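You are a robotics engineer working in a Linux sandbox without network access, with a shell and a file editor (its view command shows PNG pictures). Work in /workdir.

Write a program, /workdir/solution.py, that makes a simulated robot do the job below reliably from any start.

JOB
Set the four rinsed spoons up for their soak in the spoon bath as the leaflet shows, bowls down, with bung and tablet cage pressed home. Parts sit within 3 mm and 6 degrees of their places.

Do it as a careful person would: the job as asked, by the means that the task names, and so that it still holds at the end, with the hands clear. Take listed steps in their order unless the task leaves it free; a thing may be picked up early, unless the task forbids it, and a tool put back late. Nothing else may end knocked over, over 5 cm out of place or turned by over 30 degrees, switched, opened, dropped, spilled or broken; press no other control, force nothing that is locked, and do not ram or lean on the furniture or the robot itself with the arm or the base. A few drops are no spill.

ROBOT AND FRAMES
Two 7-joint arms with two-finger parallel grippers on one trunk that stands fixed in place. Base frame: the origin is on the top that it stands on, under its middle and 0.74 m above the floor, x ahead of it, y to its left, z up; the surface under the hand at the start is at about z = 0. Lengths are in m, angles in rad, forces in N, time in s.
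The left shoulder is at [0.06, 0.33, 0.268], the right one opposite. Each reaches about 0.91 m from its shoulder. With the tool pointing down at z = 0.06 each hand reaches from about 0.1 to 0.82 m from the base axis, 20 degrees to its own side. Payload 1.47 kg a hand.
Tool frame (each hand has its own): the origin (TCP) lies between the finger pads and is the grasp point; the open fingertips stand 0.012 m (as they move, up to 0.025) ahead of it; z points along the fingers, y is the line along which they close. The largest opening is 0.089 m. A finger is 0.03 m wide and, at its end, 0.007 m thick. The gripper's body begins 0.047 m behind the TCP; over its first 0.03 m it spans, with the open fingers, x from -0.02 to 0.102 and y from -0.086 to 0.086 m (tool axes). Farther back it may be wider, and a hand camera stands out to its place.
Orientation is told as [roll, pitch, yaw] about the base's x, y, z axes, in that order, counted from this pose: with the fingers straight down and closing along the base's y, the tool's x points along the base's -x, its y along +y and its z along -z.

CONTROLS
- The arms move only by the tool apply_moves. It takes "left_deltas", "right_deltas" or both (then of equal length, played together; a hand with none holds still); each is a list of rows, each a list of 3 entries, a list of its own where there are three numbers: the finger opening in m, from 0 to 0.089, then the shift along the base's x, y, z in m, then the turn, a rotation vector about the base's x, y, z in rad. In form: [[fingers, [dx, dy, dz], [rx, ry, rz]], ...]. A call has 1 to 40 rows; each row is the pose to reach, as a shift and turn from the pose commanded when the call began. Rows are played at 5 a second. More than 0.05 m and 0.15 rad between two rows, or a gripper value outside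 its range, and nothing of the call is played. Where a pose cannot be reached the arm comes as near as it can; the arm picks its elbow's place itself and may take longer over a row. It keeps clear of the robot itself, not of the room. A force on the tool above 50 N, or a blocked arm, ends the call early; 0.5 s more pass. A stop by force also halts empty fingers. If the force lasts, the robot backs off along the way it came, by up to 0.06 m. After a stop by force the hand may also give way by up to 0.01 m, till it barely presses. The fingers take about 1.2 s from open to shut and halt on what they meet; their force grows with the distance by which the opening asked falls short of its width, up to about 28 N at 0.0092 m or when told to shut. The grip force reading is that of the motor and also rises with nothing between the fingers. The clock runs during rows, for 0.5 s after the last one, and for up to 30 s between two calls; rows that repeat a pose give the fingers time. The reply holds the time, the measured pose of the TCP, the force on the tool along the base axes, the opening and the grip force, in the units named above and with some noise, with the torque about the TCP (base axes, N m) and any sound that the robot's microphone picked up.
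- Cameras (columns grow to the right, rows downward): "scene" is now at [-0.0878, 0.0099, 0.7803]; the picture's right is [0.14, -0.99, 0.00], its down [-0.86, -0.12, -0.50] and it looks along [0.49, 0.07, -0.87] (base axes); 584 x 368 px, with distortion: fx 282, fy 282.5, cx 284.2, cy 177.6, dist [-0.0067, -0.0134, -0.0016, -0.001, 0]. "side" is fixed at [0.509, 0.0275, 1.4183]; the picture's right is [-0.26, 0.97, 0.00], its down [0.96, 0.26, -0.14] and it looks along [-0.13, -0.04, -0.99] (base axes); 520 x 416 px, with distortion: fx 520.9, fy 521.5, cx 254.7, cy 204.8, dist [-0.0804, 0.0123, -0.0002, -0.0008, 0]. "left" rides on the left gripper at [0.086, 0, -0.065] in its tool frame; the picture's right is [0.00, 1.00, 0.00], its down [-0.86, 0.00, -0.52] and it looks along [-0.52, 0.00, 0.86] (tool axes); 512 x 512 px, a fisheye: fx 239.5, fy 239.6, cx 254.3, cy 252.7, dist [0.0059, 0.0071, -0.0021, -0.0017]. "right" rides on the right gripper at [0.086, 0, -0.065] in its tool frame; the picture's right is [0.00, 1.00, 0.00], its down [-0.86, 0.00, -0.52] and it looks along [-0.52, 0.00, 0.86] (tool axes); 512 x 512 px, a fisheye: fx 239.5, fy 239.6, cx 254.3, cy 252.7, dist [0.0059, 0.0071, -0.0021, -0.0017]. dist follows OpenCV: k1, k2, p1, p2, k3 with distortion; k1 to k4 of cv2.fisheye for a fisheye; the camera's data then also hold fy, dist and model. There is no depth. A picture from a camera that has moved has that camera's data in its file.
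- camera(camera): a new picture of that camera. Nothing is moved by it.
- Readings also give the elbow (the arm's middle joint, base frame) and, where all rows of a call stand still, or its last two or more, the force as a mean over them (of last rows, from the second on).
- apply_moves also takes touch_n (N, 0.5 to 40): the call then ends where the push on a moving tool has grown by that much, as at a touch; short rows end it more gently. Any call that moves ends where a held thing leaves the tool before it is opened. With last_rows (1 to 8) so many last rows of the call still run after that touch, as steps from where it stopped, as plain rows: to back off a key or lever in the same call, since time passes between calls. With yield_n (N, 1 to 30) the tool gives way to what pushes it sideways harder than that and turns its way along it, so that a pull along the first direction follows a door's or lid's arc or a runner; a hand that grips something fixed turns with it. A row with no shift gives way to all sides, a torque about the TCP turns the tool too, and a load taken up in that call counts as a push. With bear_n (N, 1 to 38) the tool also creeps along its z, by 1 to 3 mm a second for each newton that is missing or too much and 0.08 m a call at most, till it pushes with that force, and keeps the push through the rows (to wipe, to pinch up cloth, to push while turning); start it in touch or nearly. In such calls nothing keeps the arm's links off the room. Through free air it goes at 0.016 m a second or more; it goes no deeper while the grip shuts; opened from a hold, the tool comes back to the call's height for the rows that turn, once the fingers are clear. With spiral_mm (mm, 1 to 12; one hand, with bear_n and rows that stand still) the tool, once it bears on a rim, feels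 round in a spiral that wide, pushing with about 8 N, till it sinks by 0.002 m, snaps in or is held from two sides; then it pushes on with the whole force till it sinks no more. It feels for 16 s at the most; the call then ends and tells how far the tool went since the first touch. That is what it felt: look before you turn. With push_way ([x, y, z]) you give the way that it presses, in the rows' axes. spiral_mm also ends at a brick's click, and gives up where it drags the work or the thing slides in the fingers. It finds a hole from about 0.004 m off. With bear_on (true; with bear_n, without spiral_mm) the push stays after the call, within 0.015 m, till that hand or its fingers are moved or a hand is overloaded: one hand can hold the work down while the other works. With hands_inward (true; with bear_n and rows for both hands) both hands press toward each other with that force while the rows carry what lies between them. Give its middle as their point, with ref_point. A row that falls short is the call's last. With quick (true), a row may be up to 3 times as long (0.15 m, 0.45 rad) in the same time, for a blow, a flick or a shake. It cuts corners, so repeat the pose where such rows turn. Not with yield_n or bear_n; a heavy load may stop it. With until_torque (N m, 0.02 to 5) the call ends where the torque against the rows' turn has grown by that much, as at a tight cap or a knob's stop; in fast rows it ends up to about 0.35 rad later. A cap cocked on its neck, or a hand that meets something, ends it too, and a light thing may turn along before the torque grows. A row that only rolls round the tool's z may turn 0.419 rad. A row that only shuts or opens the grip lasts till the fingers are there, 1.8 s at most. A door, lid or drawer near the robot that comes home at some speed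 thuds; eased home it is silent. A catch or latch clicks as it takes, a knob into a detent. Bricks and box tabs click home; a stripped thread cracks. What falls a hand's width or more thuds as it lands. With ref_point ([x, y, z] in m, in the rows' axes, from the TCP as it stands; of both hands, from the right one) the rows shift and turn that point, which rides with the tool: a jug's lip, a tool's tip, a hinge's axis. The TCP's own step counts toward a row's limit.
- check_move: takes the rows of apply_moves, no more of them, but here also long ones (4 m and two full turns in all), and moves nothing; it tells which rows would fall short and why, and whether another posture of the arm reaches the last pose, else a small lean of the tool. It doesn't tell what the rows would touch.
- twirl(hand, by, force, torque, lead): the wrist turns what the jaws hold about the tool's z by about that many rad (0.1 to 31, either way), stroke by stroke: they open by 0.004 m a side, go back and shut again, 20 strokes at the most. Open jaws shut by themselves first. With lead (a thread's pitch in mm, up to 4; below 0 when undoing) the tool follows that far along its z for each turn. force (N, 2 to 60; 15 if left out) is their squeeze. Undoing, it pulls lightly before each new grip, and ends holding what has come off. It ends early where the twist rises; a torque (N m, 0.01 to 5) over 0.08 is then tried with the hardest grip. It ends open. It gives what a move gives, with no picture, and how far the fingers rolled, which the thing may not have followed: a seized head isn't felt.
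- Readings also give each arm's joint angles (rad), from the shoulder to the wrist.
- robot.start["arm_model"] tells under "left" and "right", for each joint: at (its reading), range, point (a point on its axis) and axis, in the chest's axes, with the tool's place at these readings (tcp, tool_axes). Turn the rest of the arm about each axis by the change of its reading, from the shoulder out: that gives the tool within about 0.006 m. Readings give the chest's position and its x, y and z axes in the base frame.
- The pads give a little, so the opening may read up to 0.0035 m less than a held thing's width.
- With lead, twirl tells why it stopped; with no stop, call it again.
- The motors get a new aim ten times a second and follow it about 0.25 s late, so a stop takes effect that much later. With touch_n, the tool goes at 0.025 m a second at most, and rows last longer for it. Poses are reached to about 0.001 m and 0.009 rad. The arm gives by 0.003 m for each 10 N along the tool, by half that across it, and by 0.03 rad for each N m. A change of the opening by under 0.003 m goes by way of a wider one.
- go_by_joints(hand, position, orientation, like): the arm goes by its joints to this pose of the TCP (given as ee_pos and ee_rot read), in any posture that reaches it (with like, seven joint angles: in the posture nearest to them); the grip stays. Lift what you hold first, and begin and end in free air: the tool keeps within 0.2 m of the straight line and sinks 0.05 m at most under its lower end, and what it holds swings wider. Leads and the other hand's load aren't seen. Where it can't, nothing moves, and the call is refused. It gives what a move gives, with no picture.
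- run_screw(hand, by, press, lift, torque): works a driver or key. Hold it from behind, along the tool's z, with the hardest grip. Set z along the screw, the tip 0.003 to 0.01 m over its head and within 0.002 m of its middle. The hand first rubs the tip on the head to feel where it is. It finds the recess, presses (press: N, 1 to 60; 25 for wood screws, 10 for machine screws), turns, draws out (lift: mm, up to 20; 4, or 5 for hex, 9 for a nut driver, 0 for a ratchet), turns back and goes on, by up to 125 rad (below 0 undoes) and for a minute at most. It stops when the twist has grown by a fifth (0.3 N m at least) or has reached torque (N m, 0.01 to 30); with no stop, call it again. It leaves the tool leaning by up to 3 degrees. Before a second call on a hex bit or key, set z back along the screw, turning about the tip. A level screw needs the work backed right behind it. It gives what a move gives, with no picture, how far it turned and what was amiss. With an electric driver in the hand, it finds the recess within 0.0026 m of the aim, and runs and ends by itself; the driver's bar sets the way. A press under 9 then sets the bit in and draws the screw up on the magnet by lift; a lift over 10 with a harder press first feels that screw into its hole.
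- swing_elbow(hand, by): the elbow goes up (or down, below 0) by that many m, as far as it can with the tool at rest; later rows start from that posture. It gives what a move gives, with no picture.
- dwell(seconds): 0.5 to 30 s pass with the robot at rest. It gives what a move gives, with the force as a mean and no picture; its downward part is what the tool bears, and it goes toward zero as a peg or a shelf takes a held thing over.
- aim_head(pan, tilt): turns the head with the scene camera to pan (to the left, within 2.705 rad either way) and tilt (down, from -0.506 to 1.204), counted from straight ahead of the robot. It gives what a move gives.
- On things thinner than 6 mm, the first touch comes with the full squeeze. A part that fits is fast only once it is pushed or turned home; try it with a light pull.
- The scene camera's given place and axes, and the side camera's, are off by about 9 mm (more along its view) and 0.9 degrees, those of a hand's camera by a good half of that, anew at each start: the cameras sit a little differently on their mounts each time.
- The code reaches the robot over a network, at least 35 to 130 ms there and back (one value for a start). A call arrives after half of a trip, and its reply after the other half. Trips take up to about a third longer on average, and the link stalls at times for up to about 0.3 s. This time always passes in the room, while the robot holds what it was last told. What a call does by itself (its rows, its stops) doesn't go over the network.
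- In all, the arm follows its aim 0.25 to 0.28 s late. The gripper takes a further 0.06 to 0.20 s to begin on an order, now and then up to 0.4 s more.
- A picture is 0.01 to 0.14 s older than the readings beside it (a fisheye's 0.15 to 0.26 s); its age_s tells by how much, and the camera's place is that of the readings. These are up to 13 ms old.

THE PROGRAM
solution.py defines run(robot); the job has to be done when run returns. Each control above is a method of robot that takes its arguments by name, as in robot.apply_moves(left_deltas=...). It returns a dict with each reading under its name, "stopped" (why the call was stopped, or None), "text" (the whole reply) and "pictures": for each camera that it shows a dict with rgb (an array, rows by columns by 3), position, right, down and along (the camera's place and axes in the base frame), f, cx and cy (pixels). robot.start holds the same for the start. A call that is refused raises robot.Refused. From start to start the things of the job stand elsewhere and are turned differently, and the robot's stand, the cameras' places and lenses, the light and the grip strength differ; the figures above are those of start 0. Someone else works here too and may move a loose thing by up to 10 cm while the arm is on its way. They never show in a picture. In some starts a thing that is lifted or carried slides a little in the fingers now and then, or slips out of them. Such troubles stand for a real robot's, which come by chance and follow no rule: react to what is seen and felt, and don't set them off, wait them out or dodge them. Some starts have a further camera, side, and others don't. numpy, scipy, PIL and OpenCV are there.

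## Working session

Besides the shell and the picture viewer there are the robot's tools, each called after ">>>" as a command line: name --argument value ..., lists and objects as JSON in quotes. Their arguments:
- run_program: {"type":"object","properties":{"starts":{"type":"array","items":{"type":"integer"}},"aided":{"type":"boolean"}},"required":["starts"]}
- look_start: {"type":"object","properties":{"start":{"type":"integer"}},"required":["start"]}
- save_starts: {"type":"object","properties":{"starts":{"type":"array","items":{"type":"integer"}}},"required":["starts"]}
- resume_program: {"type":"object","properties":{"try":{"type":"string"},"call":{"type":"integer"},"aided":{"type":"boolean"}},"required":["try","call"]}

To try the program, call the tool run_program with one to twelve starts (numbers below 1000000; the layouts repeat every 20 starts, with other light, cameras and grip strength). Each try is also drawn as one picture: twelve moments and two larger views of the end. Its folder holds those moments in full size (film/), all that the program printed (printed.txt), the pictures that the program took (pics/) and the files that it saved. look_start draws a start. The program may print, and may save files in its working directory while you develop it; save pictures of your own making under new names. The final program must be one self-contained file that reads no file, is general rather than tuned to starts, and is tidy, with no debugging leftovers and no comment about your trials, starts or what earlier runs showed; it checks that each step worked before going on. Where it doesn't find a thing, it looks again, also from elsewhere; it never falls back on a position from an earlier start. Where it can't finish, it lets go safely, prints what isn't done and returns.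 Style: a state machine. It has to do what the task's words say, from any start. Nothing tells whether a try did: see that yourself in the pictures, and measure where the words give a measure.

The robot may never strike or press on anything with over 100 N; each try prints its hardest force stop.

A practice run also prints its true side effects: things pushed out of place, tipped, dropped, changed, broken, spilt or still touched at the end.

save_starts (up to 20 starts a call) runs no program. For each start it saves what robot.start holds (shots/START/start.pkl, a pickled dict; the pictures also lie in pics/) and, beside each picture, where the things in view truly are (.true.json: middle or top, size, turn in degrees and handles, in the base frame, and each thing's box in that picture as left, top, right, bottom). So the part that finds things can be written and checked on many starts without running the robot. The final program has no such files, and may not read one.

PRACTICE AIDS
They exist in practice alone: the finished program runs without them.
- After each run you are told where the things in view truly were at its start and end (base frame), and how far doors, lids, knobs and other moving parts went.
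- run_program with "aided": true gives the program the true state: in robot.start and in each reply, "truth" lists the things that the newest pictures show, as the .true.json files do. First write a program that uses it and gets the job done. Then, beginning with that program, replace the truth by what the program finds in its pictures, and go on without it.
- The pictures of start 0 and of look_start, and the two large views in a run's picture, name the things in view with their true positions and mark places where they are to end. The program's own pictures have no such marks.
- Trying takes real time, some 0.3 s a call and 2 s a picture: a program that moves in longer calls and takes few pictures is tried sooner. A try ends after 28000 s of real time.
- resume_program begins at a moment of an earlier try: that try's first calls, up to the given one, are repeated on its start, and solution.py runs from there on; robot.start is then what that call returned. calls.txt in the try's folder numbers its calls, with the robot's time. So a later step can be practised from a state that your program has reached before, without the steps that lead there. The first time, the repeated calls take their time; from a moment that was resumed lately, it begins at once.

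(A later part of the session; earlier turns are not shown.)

>>> run_program --starts '[1,3,7,8,9,14,17,19]' --aided true

```text
start 1: the program ran to its end; ended at 640 s after 509 calls; force stops 0; side effects: none; picture: runs/021_start1/film.png
truly, at the start (base frame, m): spoon bath middle [0.221, -0.045, 0.026], turned 9.0 degrees; sterilising tablet middle [0.486, 0.14, 0.007], turned -98.0 degrees; blue comb middle [0.334, 0.13, 0.021], turned 0.0 degrees; white comb middle [0.334, 0.175, 0.021], turned 0.0 degrees; steel weight bar middle [0.31, 0.255, 0.019], turned 4.0 degrees; white dosing spoon middle [0.334, -0.258, 0.034], turned 0.0 degrees; brown dosing spoon middle [0.334, -0.368, 0.034], turned 0.0 degrees; brown dosing spoon middle [0.334, -0.202, 0.034], turned 0.0 degrees; red dosing spoon middle [0.334, -0.313, 0.034], turned 0.0 degrees; drain bung middle [0.465, -0.321, 0.008], turned 30.0 degrees; tablet cage middle [0.486, -0.081, 0.009], turned -166.0 degrees; handle board middle [0.449, 0.385, 0.089], turned 0.0 degrees; spoon soak leaflet middle [0.666, -0.047, 0.133], turned -90.0 degrees; green bottle cap middle [0.286, 0.33, 0.008], turned 90.0 degrees; yellow bottle cap middle [0.214, 0.33, 0.008], turned 90.0 degrees
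truly, at the end (base frame, m): spoon bath middle [0.221, -0.046, 0.026], turned 9.0 degrees; sterilising tablet middle [0.177, -0.069, 0.013], turned -111.0 degrees; blue comb middle [0.334, 0.13, 0.021], turned 0.0 degrees; white comb middle [0.334, 0.175, 0.021], turned 0.0 degrees; steel weight bar middle [0.31, 0.255, 0.019], turned 4.0 degrees; white dosing spoon middle [0.334, -0.258, 0.034], turned 0.0 degrees; brown dosing spoon middle [0.334, -0.368, 0.034], turned 0.0 degrees; brown dosing spoon middle [0.334, -0.202, 0.034], turned 0.0 degrees; red dosing spoon middle [0.334, -0.313, 0.034], turned 0.0 degrees; drain bung middle [0.269, -0.029, 0.015], turned 76.0 degrees; tablet cage middle [0.176, -0.069, 0.015], turned -170.0 degrees; handle board middle [0.449, 0.385, 0.089], turned 0.0 degrees; yellow bottle cap middle [0.286, 0.47, 0.008], turned 90.0 degrees; short divider middle [0.449, 0.465, 0.037], turned 0.0 degrees; red gift box left lid wing middle [0.32, -0.505, 0.002], turned to 0.0 degrees (shut 90.0, open 0.0); wooden bottle carrier middle [0.354, 0.62, 0.031], turned -90.0 degrees
truly, parts that move: red gift box left lid wing turns from 90 (shut) to 0 (open) degrees: 0 at the start, 0 to 0 on the way, 0 at the end; red gift box left back ear turns from 90 (shut) to 0 (open) degrees: 0 at the start, 0 to 0 on the way, 0 at the end; red gift box lid turns from 90 (shut) to 0 (open) degrees: -0 at the start, -0 to -0 on the way, -0 at the end; red gift box back wall turns from 90 (shut) to 0 (open) degrees: -0 at the start, -0 to -0 on the way, -0 at the end; red gift box lid flap turns from 90 (shut) to 0 (open) degrees: 0 at the start, 0 to 0 on the way, 0 at the end; red gift box left side turns from 90 (shut) to 0 (open) degrees: 0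 at the start, 0 to 0 on the way, 0 at the end
Not in place: blue comb, white comb, white spoon, first brown spoon, second brown spoon, red spoon, weight bar.

start 3: the program ran to its end; ended at 450 s after 371 calls; force stops 0; side effects: none; picture: runs/021_start3/film.png
truly, at the start (base frame, m): spoon bath middle [0.249, 0.03, 0.026], turned -92.0 degrees; sterilising tablet middle [0.402, -0.057, 0.007], turned -11.0 degrees; blue comb middle [0.284, 0.18, 0.021], turned 0.0 degrees; white comb middle [0.284, 0.225, 0.021], turned 0.0 degrees; steel weight bar middle [0.289, 0.306, 0.019], turned 8.0 degrees; white dosing spoon middle [0.284, -0.208, 0.034], turned 0.0 degrees; brown dosing spoon middle [0.284, -0.318, 0.034], turned 0.0 degrees; brown dosing spoon middle [0.284, -0.152, 0.034], turned 0.0 degrees; red dosing spoon middle [0.284, -0.263, 0.034], turned 0.0 degrees; drain bung middle [0.136, -0.164, 0.008], turned -11.0 degrees; tablet cage middle [0.543, 0.332, 0.009], turned -28.0 degrees; spoon soak leaflet middle [0.613, -0.008, 0.133], turned -93.0 degrees; handle board middle [0.399, 0.435, 0.089], turned 0.0 degrees; short divider middle [0.399, 0.475, 0.037], turned 0.0 degrees; green bottle cap middle [0.236, 0.38, 0.008], turned 90.0 degrees; short divider middle [0.399, 0.515, 0.037], turned 0.0 degrees
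truly, at the end (base frame, m): spoon bath middle [0.249, 0.03, 0.026], turned -92.0 degrees; sterilising tablet middle [0.234, 0.078, 0.013], turned -80.0 degrees; blue comb middle [0.284, 0.18, 0.021], turned 0.0 degrees; white comb middle [0.284, 0.225, 0.021], turned 0.0 degrees; steel weight bar middle [0.289, 0.306, 0.019], turned 8.0 degrees; white dosing spoon middle [0.284, -0.208, 0.034], turned 0.0 degrees; brown dosing spoon middle [0.284, -0.318, 0.034], turned 0.0 degrees; brown dosing spoon middle [0.284, -0.152, 0.034], turned 0.0 degrees; red dosing spoon middle [0.284, -0.263, 0.034], turned 0.0 degrees; drain bung middle [0.256, -0.02, 0.015], turned -1.0 degrees; tablet cage middle [0.234, 0.079, 0.015], turned -92.0 degrees; handle board middle [0.399, 0.435, 0.089], turned 0.0 degrees; short divider middle [0.399, 0.515, 0.037], turned 0.0 degrees; short divider middle [0.399, 0.475, 0.037], turned 0.0 degrees; yellow bottle cap middle [0.236, 0.52, 0.008], turned 90.0 degrees; gift box leaflet middle [0.513, -0.59, 0.133], turned -90.0 degrees
truly, parts that move: red gift box left lid wing turns from 90 (shut) to 0 (open) degrees: 0 at the start, 0 to 0 on the way, 0 at the end; red gift box lid turns from 90 (shut) to 0 (open) degrees: -0 at the start, -0 to -0 on the way, -0 at the end; red gift box lid flap turns from 90 (shut) to 0 (open) degrees: 0 at the start, 0 to 0 on the way, 0 at the end; red gift box left back ear turns from 90 (shut) to 0 (open) degrees: 0 at the start, 0 to 0 on the way, 0 at the end; red gift box left side turns from 90 (shut) to 0 (open) degrees: 0 at the start, 0 to 0 on the way, 0 at the end; red gift box left front ear turns from 90 (shut) to 0 (open) degrees: -0 at the start, -0 to -0 on the way, -0 at the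 end
Not in place: blue comb, white comb, white spoon, first brown spoon, second brown spoon, red spoon, weight bar.

start 7: the program ran to its end; ended at 361 s after 283 calls; force stops 0; side effects: none; picture: runs/021_start7/film.png
truly, at the start (base frame, m): spoon bath middle [0.24, 0.034, 0.026], turned -83.0 degrees; sterilising tablet middle [0.466, 0.342, 0.007], turned -44.0 degrees; blue comb middle [0.284, 0.18, 0.021], turned 0.0 degrees; white comb middle [0.284, 0.225, 0.021], turned 0.0 degrees; steel weight bar middle [0.284, 0.27, 0.023], turned 0.0 degrees; white dosing spoon middle [0.284, -0.208, 0.034], turned 0.0 degrees; brown dosing spoon middle [0.284, -0.318, 0.034], turned 0.0 degrees; brown dosing spoon middle [0.284, -0.152, 0.034], turned 0.0 degrees; red dosing spoon middle [0.284, -0.263, 0.034], turned 0.0 degrees; drain bung middle [0.412, -0.216, 0.008], turned 30.0 degrees; tablet cage middle [0.137, 0.207, 0.009], turned -55.0 degrees; spoon soak leaflet middle [0.601, -0.052, 0.133], turned -88.0 degrees; handle board middle [0.399, 0.435, 0.089], turned 0.0 degrees; green bottle cap middle [0.236, 0.38, 0.008], turned 90.0 degrees; yellow bottle cap middle [0.164, 0.38, 0.008], turned 90.0 degrees; short divider middle [0.399, 0.475, 0.037], turned 0.0 degrees
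truly, at the end (base frame, m): spoon bath middle [0.239, 0.033, 0.026], turned -83.0 degrees; sterilising tablet middle [0.218, 0.079, 0.013], turned -150.0 degrees; blue comb middle [0.284, 0.18, 0.021], turned 0.0 degrees; white comb middle [0.284, 0.225, 0.021], turned 0.0 degrees; steel weight bar middle [0.284, 0.27, 0.023], turned 0.0 degrees; white dosing spoon middle [0.284, -0.208, 0.034], turned 0.0 degrees; brown dosing spoon middle [0.284, -0.318, 0.034], turned 0.0 degrees; brown dosing spoon middle [0.284, -0.152, 0.034], turned 0.0 degrees; red dosing spoon middle [0.284, -0.263, 0.034], turned 0.0 degrees; drain bung middle [0.254, -0.015, 0.015], turned 87.0 degrees; tablet cage middle [0.218, 0.079, 0.015], turned -78.0 degrees; handle board middle [0.399, 0.435, 0.089], turned 0.0 degrees; short divider middle [0.399, 0.515, 0.037], turned 0.0 degrees; short divider middle [0.399, 0.475, 0.037], turned 0.0 degrees; yellow bottle cap middle [0.236, 0.52, 0.008], turned 90.0 degrees; gift box leaflet middle [0.513, -0.59, 0.133], turned -90.0 degrees
truly, parts that move: red gift box left lid wing turns from 90 (shut) to 0 (open) degrees: 0 at the start, 0 to 0 on the way, 0 at the end; red gift box lid turns from 90 (shut) to 0 (open) degrees: -0 at the start, -0 to -0 on the way, -0 at the end; red gift box lid flap turns from 90 (shut) to 0 (open) degrees: 0 at the start, 0 to 0 on the way, 0 at the end; red gift box left back ear turns from 90 (shut) to 0 (open) degrees: 0 at the start, 0 to 0 on the way, 0 at the end
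Not in place: blue comb, white comb, white spoon, first brown spoon, second brown spoon, red spoon, weight bar.

start 8: the program ran to its end; ended at 1633 s after 1251 calls; force stops 0; side effects: none; picture: runs/021_start8/film.png
truly, at the start (base frame, m): spoon bath middle [0.22, 0.014, 0.026], turned -71.0 degrees; sterilising tablet middle [0.397, -0.059, 0.007], turned -157.0 degrees; blue comb middle [0.284, 0.18, 0.021], turned 0.0 degrees; white comb middle [0.284, 0.225, 0.021], turned 0.0 degrees; steel weight bar middle [0.309, 0.3, 0.019], turned 5.0 degrees; white dosing spoon middle [0.284, -0.208, 0.034], turned 0.0 degrees; brown dosing spoon middle [0.284, -0.318, 0.034], turned 0.0 degrees; brown dosing spoon middle [0.284, -0.152, 0.034], turned 0.0 degrees; red dosing spoon middle [0.284, -0.263, 0.034], turned 0.0 degrees; drain bung middle [0.413, -0.143, 0.008], turned -105.0 degrees; tablet cage middle [0.542, 0.312, 0.009], turned 167.0 degrees; handle board middle [0.399, 0.435, 0.089], turned 0.0 degrees; short divider middle [0.399, 0.475, 0.037], turned 0.0 degrees; short divider middle [0.399, 0.515, 0.037], turned 0.0 degrees; spoon soak leaflet middle [0.621, -0.031, 0.133], turned -91.0 degrees; green bottle cap middle [0.236, 0.38, 0.008], turned 90.0 degrees
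truly, at the end (base frame, m): spoon bath middle [0.22, 0.014, 0.026], turned -71.0 degrees; sterilising tablet middle [0.19, 0.054, 0.013], turned 178.0 degrees; blue comb middle [0.284, 0.18, 0.021], turned 0.0 degrees; white comb middle [0.28, 0.225, 0.021], turned 0.0 degrees; steel weight bar middle [0.309, 0.3, 0.019], turned 5.0 degrees; white dosing spoon middle [0.284, -0.208, 0.034], turned 0.0 degrees; brown dosing spoon middle [0.284, -0.318, 0.034], turned 0.0 degrees; brown dosing spoon middle [0.284, -0.152, 0.034], turned 0.0 degrees; red dosing spoon middle [0.284, -0.263, 0.034], turned 0.0 degrees; drain bung middle [0.245, -0.03, 0.015], turned -87.0 degrees; tablet cage middle [0.391, 0.201, 0.018], turned 148.0 degrees; handle board middle [0.399, 0.435, 0.089], turned 0.0 degrees; short divider middle [0.399, 0.515, 0.037], turned 0.0 degrees; short divider middle [0.399, 0.475, 0.037], turned 0.0 degrees; yellow bottle cap middle [0.236, 0.52, 0.008], turned 90.0 degrees; gift box leaflet middle [0.513, -0.59, 0.133], turned -90.0 degrees
truly, parts that move: red gift box left lid wing turns from 90 (shut) to 0 (open) degrees: 0 at the start, 0 to 0 on the way, 0 at the end; red gift box lid turns from 90 (shut) to 0 (open) degrees: -0 at the start, -0 to -0 on the way, -0 at the end; red gift box lid flap turns from 90 (shut) to 0 (open) degrees: 0 at the start, 0 to 0 on the way, 0 at the end; red gift box left back ear turns from 90 (shut) to 0 (open) degrees: 0 at the start, 0 to 0 on the way, 0 at the end; red gift box left side turns from 90 (shut) to 0 (open) degrees: 0 at the start, 0 to 0 on the way, 0 at the end
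skip the tablet cage was not found
Not in place: blue comb, white comb, white spoon, first brown spoon, second brown spoon, red spoon, weight bar.

start 9: the program ran to its end; ended at 429 s after 328 calls; force stops 0; side effects: none; picture: runs/021_start9/film.png
truly, at the start (base frame, m): spoon bath middle [0.252, 0.026, 0.026], turned -97.0 degrees; sterilising tablet middle [0.469, 0.019, 0.007], turned -79.0 degrees; blue comb middle [0.284, 0.18, 0.021], turned 0.0 degrees; white comb middle [0.284, 0.225, 0.021], turned 0.0 degrees; steel weight bar middle [0.287, 0.315, 0.019], turned 14.0 degrees; white dosing spoon middle [0.284, -0.207, 0.034], turned 0.0 degrees; brown dosing spoon middle [0.284, -0.317, 0.034], turned 0.0 degrees; brown dosing spoon middle [0.284, -0.152, 0.034], turned 0.0 degrees; red dosing spoon middle [0.284, -0.262, 0.034], turned 0.0 degrees; drain bung middle [0.406, -0.037, 0.008], turned 128.0 degrees; tablet cage middle [0.429, 0.22, 0.009], turned 6.0 degrees; handle board middle [0.399, 0.435, 0.089], turned 0.0 degrees; spoon soak leaflet middle [0.611, 0.113, 0.133], turned -91.0 degrees; short divider middle [0.399, 0.475, 0.037], turned 0.0 degrees; short divider middle [0.399, 0.515, 0.037], turned 0.0 degrees; green bottle cap middle [0.236, 0.38, 0.008], turned 90.0 degrees
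truly, at the end (base frame, m): spoon bath middle [0.25, 0.026, 0.026], turned -96.0 degrees; sterilising tablet middle [0.239, 0.075, 0.013], turned -176.0 degrees; blue comb middle [0.284, 0.18, 0.021], turned 0.0 degrees; white comb middle [0.284, 0.225, 0.021], turned 0.0 degrees; steel weight bar middle [0.287, 0.315, 0.019], turned 14.0 degrees; white dosing spoon middle [0.284, -0.207, 0.034], turned 0.0 degrees; brown dosing spoon middle [0.284, -0.317, 0.034], turned 0.0 degrees; brown dosing spoon middle [0.284, -0.152, 0.034], turned 0.0 degrees; red dosing spoon middle [0.284, -0.262, 0.034], turned 0.0 degrees; drain bung middle [0.254, -0.024, 0.015], turned -115.0 degrees; tablet cage middle [0.24, 0.076, 0.015], turned 83.0 degrees; handle board middle [0.399, 0.435, 0.089], turned 0.0 degrees; short divider middle [0.399, 0.515, 0.037], turned 0.0 degrees; short divider middle [0.399, 0.475, 0.037], turned 0.0 degrees; yellow bottle cap middle [0.236, 0.52, 0.008], turned 90.0 degrees; gift box leaflet middle [0.513, -0.59, 0.133], turned -90.0 degrees
truly, parts that move: red gift box left lid wing turns from 90 (shut) to 0 (open) degrees: 0 at the start, 0 to 0 on the way, 0 at the end; red gift box lid turns from 90 (shut) to 0 (open) degrees: -0 at the start, -0 to -0 on the way, -0 at the end; red gift box lid flap turns from 90 (shut) to 0 (open) degrees: 0 at the start, 0 to 0 on the way, 0 at the end; red gift box left back ear turns from 90 (shut) to 0 (open) degrees: 0 at the start, 0 to 0 on the way, 0 at the end
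Not in place: blue comb, white comb, white spoon, first brown spoon, second brown spoon, red spoon, weight bar.

start 14: the program ran to its end; ended at 1735 s after 1384 calls; force stops 0; side effects: none; picture: runs/021_start14/film.png
truly, at the start (base frame, m): spoon bath middle [0.344, 0.046, 0.026], turned -92.0 degrees; sterilising tablet middle [0.339, 0.197, 0.007], turned -179.0 degrees; blue comb middle [0.284, 0.23, 0.021], turned 0.0 degrees; white comb middle [0.284, 0.275, 0.021], turned 0.0 degrees; steel weight bar middle [0.247, 0.365, 0.019], turned 6.0 degrees; white dosing spoon middle [0.284, -0.157, 0.034], turned 0.0 degrees; brown dosing spoon middle [0.284, -0.267, 0.034], turned 0.0 degrees; brown dosing spoon middle [0.284, -0.102, 0.034], turned 0.0 degrees; red dosing spoon middle [0.284, -0.212, 0.034], turned 0.0 degrees; drain bung middle [0.476, -0.146, 0.008], turned 3.0 degrees; tablet cage middle [0.397, 0.361, 0.009], turned -56.0 degrees; wooden bottle carrier middle [0.304, 0.72, 0.031], turned -90.0 degrees; short divider middle [0.399, 0.565, 0.037], turned 0.0 degrees; yellow bottle cap middle [0.236, 0.57, 0.008], turned 90.0 degrees; handle board middle [0.399, 0.485, 0.089], turned 0.0 degrees; short divider middle [0.399, 0.525, 0.037], turned 0.0 degrees
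truly, at the end (base frame, m): spoon bath middle [0.344, 0.046, 0.026], turned -92.0 degrees; sterilising tablet middle [0.329, 0.095, 0.013], turned 156.0 degrees; blue comb middle [0.284, 0.23, 0.021], turned 0.0 degrees; white comb middle [0.284, 0.275, 0.021], turned 0.0 degrees; steel weight bar middle [0.247, 0.365, 0.019], turned 6.0 degrees; white dosing spoon middle [0.284, -0.157, 0.034], turned 0.0 degrees; brown dosing spoon middle [0.284, -0.267, 0.034], turned 0.0 degrees; brown dosing spoon middle [0.28, -0.102, 0.034], turned 1.0 degrees; red dosing spoon middle [0.284, -0.212, 0.034], turned 0.0 degrees; drain bung middle [0.379, -0.094, 0.008], turned -59.0 degrees; tablet cage middle [0.329, 0.095, 0.015], turned -92.0 degrees; handle board middle [0.399, 0.485, 0.089], turned 0.0 degrees; short divider middle [0.399, 0.525, 0.037], turned 0.0 degrees; short divider middle [0.399, 0.565, 0.037], turned 0.0 degrees; gift box leaflet middle [0.513, -0.54, 0.133], turned -90.0 degrees; green bottle cap middle [0.236, 0.5, 0.008], turned 90.0 degrees
truly, parts that move: red gift box lid turns from 90 (shut) to 0 (open) degrees: -0 at the start, -0 to -0 on the way, -0 at the end; red gift box lid flap turns from 90 (shut) to 0 (open) degrees: 0 at the start, 0 to 0 on the way, 0 at the end; red gift box left lid wing turns from 90 (shut) to 0 (open) degrees: 0 at the start, 0 to 0 on the way, 0 at the end; red gift box back wall turns from 90 (shut) to 0 (open) degrees: -0 at the start, -0 to -0 on the way, -0 at the end; red gift box left back ear turns from 90 (shut) to 0 (open) degrees: 0 at the start, 0 to 0 on the way, 0 at the end; red gift box left side turns from 90 (shut) to 0 (open) degrees: 0 at the start, 0 to 0 on the way, 0 at the end
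skip no way to take hold of the bung
Not in place: blue comb, white comb, white spoon, first brown spoon, second brown spoon, red spoon, weight bar.

start 17: the program ran to its end; ended at 1427 s after 1144 calls; force stops 0; side effects: none; picture: runs/021_start17/film.png
truly, at the start (base frame, m): spoon bath middle [0.265, 0.032, 0.026], turned -87.0 degrees; sterilising tablet middle [0.472, -0.097, 0.007], turned 83.0 degrees; blue comb middle [0.284, 0.18, 0.021], turned 0.0 degrees; white comb middle [0.284, 0.225, 0.021], turned 0.0 degrees; steel weight bar middle [0.242, 0.301, 0.019], turned 18.0 degrees; white dosing spoon middle [0.284, -0.208, 0.034], turned 0.0 degrees; brown dosing spoon middle [0.284, -0.318, 0.034], turned 0.0 degrees; brown dosing spoon middle [0.284, -0.152, 0.034], turned 0.0 degrees; red dosing spoon middle [0.284, -0.263, 0.034], turned 0.0 degrees; drain bung middle [0.194, -0.128, 0.008], turned 107.0 degrees; tablet cage middle [0.474, 0.195, 0.009], turned -163.0 degrees; spoon soak leaflet middle [0.624, -0.026, 0.133], turned -91.0 degrees; handle board middle [0.399, 0.435, 0.089], turned 0.0 degrees; short divider middle [0.399, 0.475, 0.037], turned 0.0 degrees; green bottle cap middle [0.236, 0.38, 0.008], turned 90.0 degrees; short divider middle [0.399, 0.515, 0.037], turned 0.0 degrees
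truly, at the end (base frame, m): spoon bath middle [0.265, 0.032, 0.026], turned -87.0 degrees; sterilising tablet middle [0.247, 0.078, 0.013], turned 109.0 degrees; blue comb middle [0.284, 0.18, 0.021], turned 0.0 degrees; white comb middle [0.284, 0.225, 0.021], turned 0.0 degrees; steel weight bar middle [0.242, 0.301, 0.019], turned 18.0 degrees; white dosing spoon middle [0.284, -0.208, 0.034], turned 0.0 degrees; brown dosing spoon middle [0.284, -0.318, 0.034], turned 0.0 degrees; brown dosing spoon middle [0.284, -0.152, 0.034], turned 0.0 degrees; red dosing spoon middle [0.284, -0.263, 0.034], turned 0.0 degrees; drain bung middle [0.277, -0.018, 0.015], turned 115.0 degrees; tablet cage middle [0.246, 0.079, 0.015], turned -89.0 degrees; handle board middle [0.399, 0.435, 0.089], turned 0.0 degrees; short divider middle [0.399, 0.515, 0.037], turned 0.0 degrees; short divider middle [0.399, 0.475, 0.037], turned 0.0 degrees; yellow bottle cap middle [0.236, 0.52, 0.008], turned 90.0 degrees; gift box leaflet middle [0.513, -0.59, 0.133], turned -90.0 degrees
truly, parts that move: red gift box left lid wing turns from 90 (shut) to 0 (open) degrees: 0 at the start, 0 to 0 on the way, 0 at the end; red gift box lid turns from 90 (shut) to 0 (open) degrees: -0 at the start, -0 to -0 on the way, -0 at the end; red gift box lid flap turns from 90 (shut) to 0 (open) degrees: 0 at the start, 0 to 0 on the way, 0 at the end; red gift box left back ear turns from 90 (shut) to 0 (open) degrees: 0 at the start, 0 to 0 on the way, 0 at the end; red gift box left side turns from 90 (shut) to 0 (open) degrees: 0 at the start, 0 to 0 on the way, 0 at the end
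Not in place: blue comb, white comb, white spoon, first brown spoon, second brown spoon, red spoon, weight bar.

start 19: the program ran to its end; ended at 461 s after 341 calls; force stops 0; side effects: none; picture: runs/021_start19/film.png
truly, at the start (base frame, m): spoon bath middle [0.327, 0.003, 0.026], turned 97.0 degrees; sterilising tablet middle [0.508, 0.258, 0.007], turned -100.0 degrees; blue comb middle [0.329, 0.153, 0.017], turned 7.0 degrees; white comb middle [0.284, 0.225, 0.021], turned 0.0 degrees; steel weight bar middle [0.276, 0.308, 0.019], turned 12.0 degrees; white dosing spoon middle [0.284, -0.208, 0.034], turned 0.0 degrees; brown dosing spoon middle [0.284, -0.318, 0.034], turned 0.0 degrees; brown dosing spoon middle [0.284, -0.152, 0.034], turned 0.0 degrees; red dosing spoon middle [0.284, -0.263, 0.034], turned 0.0 degrees; drain bung middle [0.411, -0.235, 0.008], turned -70.0 degrees; tablet cage middle [0.475, 0.159, 0.009], turned 169.0 degrees; handle board middle [0.399, 0.435, 0.089], turned 0.0 degrees; short divider middle [0.399, 0.475, 0.037], turned 0.0 degrees; short divider middle [0.399, 0.515, 0.037], turned 0.0 degrees; spoon soak leaflet middle [0.628, 0.0, 0.133], turned -90.0 degrees; green bottle cap middle [0.236, 0.38, 0.008], turned 90.0 degrees
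truly, at the end (base frame, m): spoon bath middle [0.327, 0.005, 0.026], turned 98.0 degrees; sterilising tablet middle [0.35, -0.041, 0.013], turned -137.0 degrees; blue comb middle [0.329, 0.153, 0.017], turned 7.0 degrees; white comb middle [0.284, 0.225, 0.021], turned 0.0 degrees; steel weight bar middle [0.276, 0.308, 0.019], turned 12.0 degrees; white dosing spoon middle [0.284, -0.208, 0.034], turned 0.0 degrees; brown dosing spoon middle [0.284, -0.318, 0.034], turned 0.0 degrees; brown dosing spoon middle [0.283, -0.156, 0.034], turned -8.0 degrees; red dosing spoon middle [0.284, -0.263, 0.034], turned 0.0 degrees; drain bung middle [0.311, 0.053, 0.015], turned -23.0 degrees; tablet cage middle [0.349, -0.041, 0.015], turned -82.0 degrees; handle board middle [0.399, 0.435, 0.089], turned 0.0 degrees; short divider middle [0.399, 0.515, 0.037], turned 0.0 degrees; short divider middle [0.399, 0.475, 0.037], turned 0.0 degrees; yellow bottle cap middle [0.236, 0.52, 0.008], turned 90.0 degrees; gift box leaflet middle [0.513, -0.59, 0.133], turned -90.0 degrees
truly, parts that move: red gift box left lid wing turns from 90 (shut) to 0 (open) degrees: 0 at the start, 0 to 0 on the way, 0 at the end; red gift box lid turns from 90 (shut) to 0 (open) degrees: -0 at the start, -0 to -0 on the way, -0 at the end; red gift box lid flap turns from 90 (shut) to 0 (open) degrees: 0 at the start, 0 to 0 on the way, 0 at the end; red gift box left back ear turns from 90 (shut) to 0 (open) degrees: 0 at the start, 0 to 0 on the way, 0 at the end
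Not in place: blue comb, white comb, white spoon, first brown spoon, second brown spoon, red spoon, weight bar.
```

```bash
cd /workdir && ls && wc -l src/* && cat build.sh && ls runs | tail -20
```

```text
K.py
S.py
T.py
U.py
W.py
ba.py
build.sh
cal.pkl
dat.py
data
detail.py
ed.py
fake.py
fit0.py
fs.py
geo.py
lib0.py
lv.py
mont.py
old4
old5
pics
q.py
runs
seq.py
shots
showlog.py
solution.py
src
start0
t_cage.py
t_cal.py
t_cal2.py
t_clut.py
t_clut2.py
t_col.py
t_dome.py
t_err.py
t_fall.py
t_fall2.py
t_fit.py
t_hand.py
t_ik.py
t_rack.py
t_rel.py
t_rel2.py
t_rel3.py
t_search.py
t_shape.py
t_show.py
t_st.py
tmp_a.py
tmp_b.py
tmp_e.py
  174 src/a_geometry.py
  140 src/b_vision.py
  183 src/c_search.py
  186 src/d_arm.py
   83 src/dbg.py
  141 src/e_parts.py
  203 src/f_plan.py
  174 src/g_table.py
  450 src/h_job.py
 1734 total
#!/bin/bash
cd /workdir
if [ "$1" = final ]; then cat src/[a-z]_*.py > solution.py; else cat src/[a-z]_*.py src/dbg.py > solution.py; echo "$1" >> solution.py; fi
python3 -c "import solution" && wc -l solution.py
018_start26
018_start3
018_start4
018_start5
018_start7
019_start0
020_start14
020_start17
020_start3
020_start4
020_start5
020_start7
021_start1
021_start14
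021_start17
021_start19
021_start3
021_start7
021_start8
021_start9
```

```bash
cd /workdir && wc -c src/* && cat src/a_geometry.py src/b_vision.py
```

```text
 7974 src/a_geometry.py
 7779 src/b_vision.py
10427 src/c_search.py
 9370 src/d_arm.py
 5854 src/dbg.py
 7801 src/e_parts.py
10855 src/f_plan.py
10294 src/g_table.py
22688 src/h_job.py
93042 total
"""Sets four spoons up in the spoon bath, with bung, tablet, cage, combs and weight bar."""
import copy
import heapq
import itertools
from dataclasses import dataclass, field, replace

import cv2
import numpy as np
from scipy.optimize import least_squares
from scipy.spatial import cKDTree
from scipy.spatial.transform import Rotation

# ---------------------------------------------------------------- geometry

MM = 0.001
X, Y, Z = np.eye(3)
TOOL_DOWN = np.diag([-1.0, 1.0, -1.0])


def unit(vectors):
    return vectors / (np.linalg.norm(vectors, axis=-1, keepdims=True) + 1e-12)


def wrap(angle):
    return (angle + np.pi) % (2 * np.pi) - np.pi


def turn(vector):
    return cv2.Rodrigues(np.asarray(vector, float))[0]


def turn_vector(matrix):
    return Rotation.from_matrix(matrix).as_rotvec()


def heading(yaw):
    return np.array([np.cos(yaw), np.sin(yaw), 0.0])


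def bearing(vector):
    return np.arctan2(vector[1], vector[0])


class Pose:
    """A rigid placement: pose(points) maps points, a * b chains, ~a inverts."""

    def __init__(self, pos=(0, 0, 0), axes=np.eye(3)):
        self.pos, self.axes = np.array(pos, float), np.array(axes, float)

    def __call__(self, points):
        return np.asarray(points) @ self.axes.T + self.pos

    def __mul__(self, other):
        return Pose(self(other.pos), self.axes @ other.axes)

    def __invert__(self):
        return Pose(-self.pos @ self.axes, self.axes.T)

    def __add__(self, shift):
        return Pose(self.pos + shift, self.axes)

    def back(self, distance):
        """Drawn back against its own z."""
        return self + -distance * self.axes[:, 2]

    def nudged(self, step):
        """Shifted by step[:3] and turned by step[3:], both in its own axes."""
        return self * Pose(step[:3], turn(step[3:]))

    def offset(self, other):
        """The step that nudges this pose onto the other."""
        return np.r_[(other.pos - self.pos) @ self.axes, turn_vector(self.axes.T @ other.axes)]


def tool_axes(yaw, pitch=0.0):
    return turn(yaw * Z) @ turn(pitch * Y) @ TOOL_DOWN


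class Shape:
    """A solid made of lofts (stacks of rings, in mm), as triangles and samples of its convex edges."""

    def __init__(self, *lofts, spacing=2.5 * MM):
        triangles, edges = [], []
        for rings in lofts:
            caps = rings[[0, -1]].mean(1, keepdims=True) + 0 * rings[:1]
            rings = np.concatenate([caps[:1], rings, caps[1:]]) * MM
            a, d = rings[:-1], rings[1:]
            b, c = np.roll(a, -1, 1), np.roll(d, -1, 1)
            normals = unit(np.cross(c - a, d - b))
            triangles += [np.stack(t, 2).reshape(-1, 3, 3) for t in ((a[1:], b[1:], c[1:]), (a[:-1], c[:-1], d[:-1]))]
            edges.append(np.stack([a[1:], b[1:], normals[1:], normals[:-1]], 2).reshape(-1, 4, 3))
            edges.append(np.stack([a, d, np.roll(normals, 1, 1), normals], 2).reshape(-1, 4, 3))
        self.triangles = np.concatenate(triangles)
        start, end, left, right = np.concatenate(edges).transpose(1, 0, 2)
        convex = np.sum(np.cross(left, right) * unit(end - start), 1) > 0.02
        counts = np.ceil(np.linalg.norm(end - start, axis=1) / spacing - 0.3).astype(int) * convex
        index = np.repeat(np.arange(len(counts)), counts)
        along = np.concatenate([(np.arange(n) + 0.5) / n for n in counts if n])[:, None]
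        self.points = start[index] + along * (end - start)[index]
        self.tangents = unit(end - start)[index]
        self.faces = np.stack([left[index], right[index]])
        self.sharp = np.sum(left * right, 1)[index] < 0.8
        random = np.random.default_rng(0)
        area = np.linalg.norm(np.cross(*(self.triangles[:, 1:] - self.triangles[:, :1]).transpose(1, 0, 2)), axis=1)
        chosen = self.triangles[random.choice(len(area), 400, p=area / area.sum())]
        self.skin = np.einsum("nk,nkd->nd", random.dirichlet([2, 2, 2], 400), chosen)
        self.cloud, self.middle = np.r_[self.points, self.skin], (self.points.min(0) + self.points.max(0)) / 2
        self.tree = cKDTree(self.cloud)

    def across(self, direction):
        """The same solid with only those edges that run roughly in this direction."""
        shape, keep = copy.copy(self), np.abs(self.tangents @ direction) > 0.8
        shape.points, shape.tangents, shape.faces, shape.sharp = self.points[keep], self.tangents[keep], self.faces[:, keep], self.sharp[keep]
        return shape

    def hides(self, eye, points):
        """Which points lie behind the solid as seen from the eye, all in its own frame."""
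        corners = self.triangles - eye
        normal = np.cross(corners[:, 1] - corners[:, 0], corners[:, 2] - corners[:, 0])
        depth = np.sum(normal * corners[:, 0], 1)
        corners, normal, depth = corners[depth < 0], normal[depth < 0], depth[depth < 0]
        rays = points - eye - 1.5 * MM * unit(points - eye)
        hit = rays @ normal.T < depth
        for i in range(3):
            hit &= rays @ np.cross(corners[:, i - 1], corners[:, i]).T < 0
        return hit.any(1)

    def outline(self, eye):
        """Indices of the edge samples that show from the eye."""
        facing = np.sum(self.faces * (eye - self.points), 2) > 0
        index = np.flatnonzero((facing[0] != facing[1]) | (facing[0] & self.sharp))
        return index[~self.hides(eye, self.points[index])]


def lathe(profile, centre=(0, 0), sides=28):
    """Loft round an upright axis from (radius, height) pairs."""
    circle = [heading(a) for a in np.arange(sides) * 2 * np.pi / sides]
    return np.array([[r * c + [*centre, z] for c in circle] for r, z in profile])


def beam(sections):
    """Loft along x from (x, width, bottom, top) sections."""
    return np.array([[[x, -w / 2, low], [x, w / 2, low], [x, w / 2, high], [x, -w / 2, high]]
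                     for x, w, low, high in sections], float)


def tray(profile, half, corner):
    """Loft round a rounded rectangle from (outset, height) pairs."""
    angles = np.radians([q + a for q in (0, 90, 180, 270) for a in (0, 30, 60, 90)])
    centres = np.repeat([[1, 1, 0], [-1, 1, 0], [-1, -1, 0], [1, -1, 0]], 4, 0) * [half[0] - corner, half[1] - corner, 0]
    return np.array([[c + (corner + out) * heading(a) + z * Z for c, a in zip(centres, angles)] for out, z in profile])


def comb(gap):
    flank = [(-gap / 2 - 4.8, 34), (-gap / 2, 25), (-gap / 2 + 0.01, 20)]
    notch = flank + [(-x, z) for x, z in flank[::-1]]
    top = [(-101, 34)] + [(middle + x, z) for middle in (-70.5, -23.5, 23.5, 70.5) for x, z in notch] + [(101, 34)]
    return Shape(beam([(x, 4.8, 0, z) for x, z in top]))


BUNG = Shape(lathe([(10.5, 0), (10.5, 4.5), (13.6, 4.51), (13.6, 6), (7.6, 6.01), (7.6, 16.7)]))
TABLET = Shape(lathe([(11.0, 0.2), (11.0, 12.6)]))
CAGE = Shape(lathe([(16, 15), (16, 0.3), (18.3, 0.3), (18.3, 17)], sides=36))
BAR = Shape(beam([(x, 7.3, 0, z) for x, z in ((-101, 9.3), (-19.4, 9.3), (-19.39, 37.7), (19.39, 37.7), (19.4, 9.3), (101, 9.3))]))
SPOON = Shape(beam([(x, w, 1.7, 3.8) for x, w in ((-94.7, 20.8), (-50, 18.4), (-43, 9.7), (44, 8.9), (58, 22.6))]),
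              lathe([(20.2, 1)] + [(20.2 * np.cos(a), 2.8 + 20 * np.sin(a)) for a in np.arange(0, 1.5, 0.28)], (74.9, 0)))
DRAIN, RING = (50.4, 9.05), (-48.1, -16.05)
MARKS = lathe([(10.85, 10.6), (10.85, 10.7)], DRAIN), lathe([(14.8, 6.1), (14.8, 6.2)], RING)
WALLS = tray([(2.5, 0), (2.5, 49), (7.2, 49.01), (7.2, 52), (0, 52), (0, 6)], (102.5, 104.5), 3)
FLOOR_MARKS, BATH, MARKED_BATH = Shape(*MARKS), Shape(WALLS, spacing=5 * MM), Shape(WALLS, *MARKS, spacing=3.5 * MM)
GUIDES = np.array([[x, y + side, 45] for x in (-98, -94, 94, 98) for y in (33, -17, -67) for side in (-6, 0, 6)]) * MM
SPOON_RAILS = np.array([[x, y, 1] for x in (-68, -64, -60, 33, 37, 41) for y in range(-27, 28, 3)]) * MM
COMB_RAILS = np.array([[x, y, 10 * (abs(x) > 56)] for x in np.linspace(-72, 72, 31) for y in range(-20, 21, 4)]) * MM
FLOOR, HALF_LENGTH, HALF_BATH = 6 * MM, 101 * MM, 102.5 * MM


# ---------------------------------------------------------------- pictures

CAMERA_PLACE = np.array([0.086, 0.0, -0.065])
BODY_ROW = 410
FINGER_PROFILE = [(0, 7, 13), (35, 11, 15), (42, 17, 15), (58, 33, 15), (72, 42, 15)]
OPPONENT = np.array([[1 / 3, 1 / 3, 1 / 3], [1, -1, 0], [-0.5, -0.5, 1]], np.float32)


def tip_reach(opening):
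    """How far the fingertips stand ahead of the TCP."""
    return np.sqrt(0.055 ** 2 - (opening / 2 - 0.0089) ** 2) - 0.0298


class View:
    """A hand camera's picture; it shares its arm's correction of the camera's mount."""

    def __init__(self, picture, tool, opening, mount):
        self.lens = {key: picture[key] for key in ("f", "fy", "cx", "cy", "dist")}
        u, _, vt = np.linalg.svd(np.array([picture[key] for key in ("right", "down", "along")]).T)
        self.nominal = Pose(picture["position"], u @ vt)
        self.tool, self.opening, self.mount = tool, opening, mount
        self.rgb = np.asarray(picture["rgb"], np.uint8)
        self.usable = self.clear_of_gripper()
        colours = self.rgb[self.usable][::7] + 4.0
        tint = colours / colours.mean(1, keepdims=True)
        neutral = np.abs(tint - np.median(tint, 0)).max(1) < 0.06
        self.grey = np.median(tint[neutral], 0) * np.median(colours[neutral])

    @property
    def camera(self):
        return self.nominal.nudged(self.mount)

    def pixels(self, points, camera=None):
        x, y, z = np.moveaxis((~(camera or self.camera))(points), -1, 0)
        radius = np.hypot(x, y) + 1e-12
        angle = np.arctan2(radius, z)
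        scale = angle * np.polyval([*self.lens["dist"][::-1], 1], np.minimum(angle, 1.4) ** 2) / radius
        return np.stack([self.lens["f"] * scale * x + self.lens["cx"], self.lens["fy"] * scale * y + self.lens["cy"]], -1)

    def clear_of_gripper(self):
        mask = cv2.circle(np.zeros(self.rgb.shape[:2], np.uint8), (256, 256), 270, 1, -1)
        for side, pair in itertools.product((1, -1), zip(FINGER_PROFILE, FINGER_PROFILE[1:])):
            corners = [[x * MM, side * (self.opening / 2 + y * MM), tip_reach(self.opening) - up * MM]
                       for up, out, half in pair for y in (0, out) for x in (-half, half)]
            cv2.fillConvexPoly(mask, cv2.convexHull(self.pixels(self.tool(corners)).round().astype(np.int32)), 0)
        mask[BODY_ROW:] = 0
        return cv2.erode(mask, np.ones((5, 5)), borderValue=0) > 0

    def sees(self, pixels):
        cols, rows = np.moveaxis(np.clip(pixels.round().astype(int), 0, np.array(self.usable.shape[::-1]) - 1), -1, 0)
        return self.usable[rows, cols]

    def shows(self, points):
        """Which points are in the picture and not behind the gripper."""
        pixels = self.pixels(points)
        between_fingers = np.abs((~self.tool)(points)[:, 1]) < self.opening / 2 + MM
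        return self.sees(pixels) | (between_fingers & (pixels[:, 1] > 3) & (pixels[:, 1] < BODY_ROW))

    def mapped(self, change):
        """The same view with its camera and tool carried over into another frame."""
        view = copy.copy(self)
        view.nominal, view.tool = change * self.nominal, change * self.tool
        return view

    def colours(self, pixels):
        """Brightness, red-green and blue-yellow at a grid of pixels, relative to the picture's grey."""
        image = ((self.rgb + np.float32(4)) / self.grey.astype(np.float32)) @ OPPONENT.T
        return cv2.remap(image, pixels.astype(np.float32), None, cv2.INTER_LINEAR)

    def edges(self, points, tangents, reach):
        """For each edge sample: the nearby edge pixel, the normal there and a weight from 0 to 1."""
        pixels = self.pixels(points)
        along = self.pixels(points + 0.1 * MM * tangents) - pixels
        length = np.linalg.norm(along, axis=1) * np.linalg.norm(points - self.camera.pos, axis=1) / (0.1 * MM * self.lens["f"])
        along = unit(along)
        normals = along @ [[0, 1], [-1, 0]]
        steps = np.arange(-reach - 2.5, reach + 2.6, 0.5)
        grid = pixels[:, None, None] + np.array([-1.2, 0, 1.2])[:, None, None] * along[:, None, None] \
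            + steps[:, None] * normals[:, None, None]
        strips = self.colours(grid.reshape(len(points), -1, 2)).reshape(*grid.shape[:3], 3)
        profile = strips.mean(1)
        across = np.linalg.norm(cv2.filter2D(profile, -1, np.array([[-1, -2, -3, -2, 0, 2, 3, 2, 1]]) / 18), axis=2)
        sideways = np.linalg.norm(strips[:, 2] - strips[:, 0], axis=2) / 2.4
        contrast = across / (profile[..., 0] + 0.25)
        clear = contrast ** 2 / (contrast ** 2 + 0.02 ** 2) / (1 + (sideways / (0.5 * across + 1e-6)) ** 2)
        before, middle, after = across[:, 4:-6], across[:, 5:-5], across[:, 6:-4]
        peak = (middle >= before) & (middle > after)
        shift = steps[5:-5] + 0.25 * (before - after) / np.minimum(before - 2 * middle + after, -1e-9)
        weight = clear[:, 5:-5] * peak
        best = np.argmax(weight * middle ** 0.3 * np.exp(-(steps[5:-5] / reach) ** 2), 1)
        shift, weight = (a[np.arange(len(best)), best] for a in (shift * peak, weight))
        return pixels + shift[:, None] * normals, normals, weight * (length > 0.3)


def fit(shape, pose, views, spread, reaches=(3, 2, 1.5, 1.5), screens=(), mount=None):
    """Moves the pose, within its spread (six standard deviations), onto the edges in the views.

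    Screens are (shape, pose) pairs that may hide it. A given mount is corrected too, in place.
    Returns the pose and the share of its outline that the pictures confirm.
    """
    prior, shown = pose, []
    for view in views:
        eye = view.camera.pos
        index = shape.outline((~pose)(eye))
        index = index[view.shows(pose(shape.points[index]))]
        for other, place in screens:
            index = index[~other.hides((~place)(eye), (~place * pose)(shape.points[index]))]
        if len(index) > 2:
            shown.append((view, shape.points[index], shape.tangents[index]))
    if not shown:
        return pose, 0.0
    stiffness = np.r_[1 / np.asarray(spread) ** 2, [] if mount is None else [1 / 0.01 ** 2] * 6]
    for reach in reaches:
        errors, slopes, weights = [], [], []
        for view, points, tangents in shown:
            found, normals, weight = view.edges(pose(points), tangents @ pose.axes.T, reach)
            pixels = view.pixels(pose(points))
            slope = np.stack([np.sum((view.pixels(pose(points) + 1e-6 * a) - pixels) * normals, 1) for a in np.eye(3)], 1) / 1e-6
            blocks = [(points, slope @ pose.axes)]
            if mount is not None:
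                blocks.append(((~view.camera * pose)(points), -slope @ view.camera.axes))
            slopes.append(np.hstack([m for arm, push in blocks for m in (push, np.cross(arm, push))]))
            errors.append(np.sum((found - pixels) * normals, 1))
            weights.append(weight)
        errors, slopes, weights = map(np.concatenate, (errors, slopes, weights))
        drift = np.r_[prior.offset(pose), [] if mount is None else mount]
        step = np.zeros(len(drift))
        for _ in range(6):
            trust = weights / (1 + ((errors - slopes @ step) / (reach / 3)) ** 2)
            step = np.linalg.solve(slopes.T @ (slopes * trust[:, None]) + np.diag(stiffness),
                                   slopes.T @ (trust * errors) - stiffness * drift)
        pose = pose.nudged(step[:6])
        if mount is not None:
            mount += step[6:]
    confirmed = weights * np.exp(-(errors - slopes @ step) ** 2)
    lengthwise = np.concatenate([np.abs(tangents[:, 0]) > 0.95 for _, _, tangents in shown])
    shares = [confirmed[group].sum() / (group.sum() + 3) for group in (lengthwise, ~lengthwise) if group.sum() > 5]
    return pose, np.prod(shares) ** (1 / len(shares)) if shares else 0.0
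```

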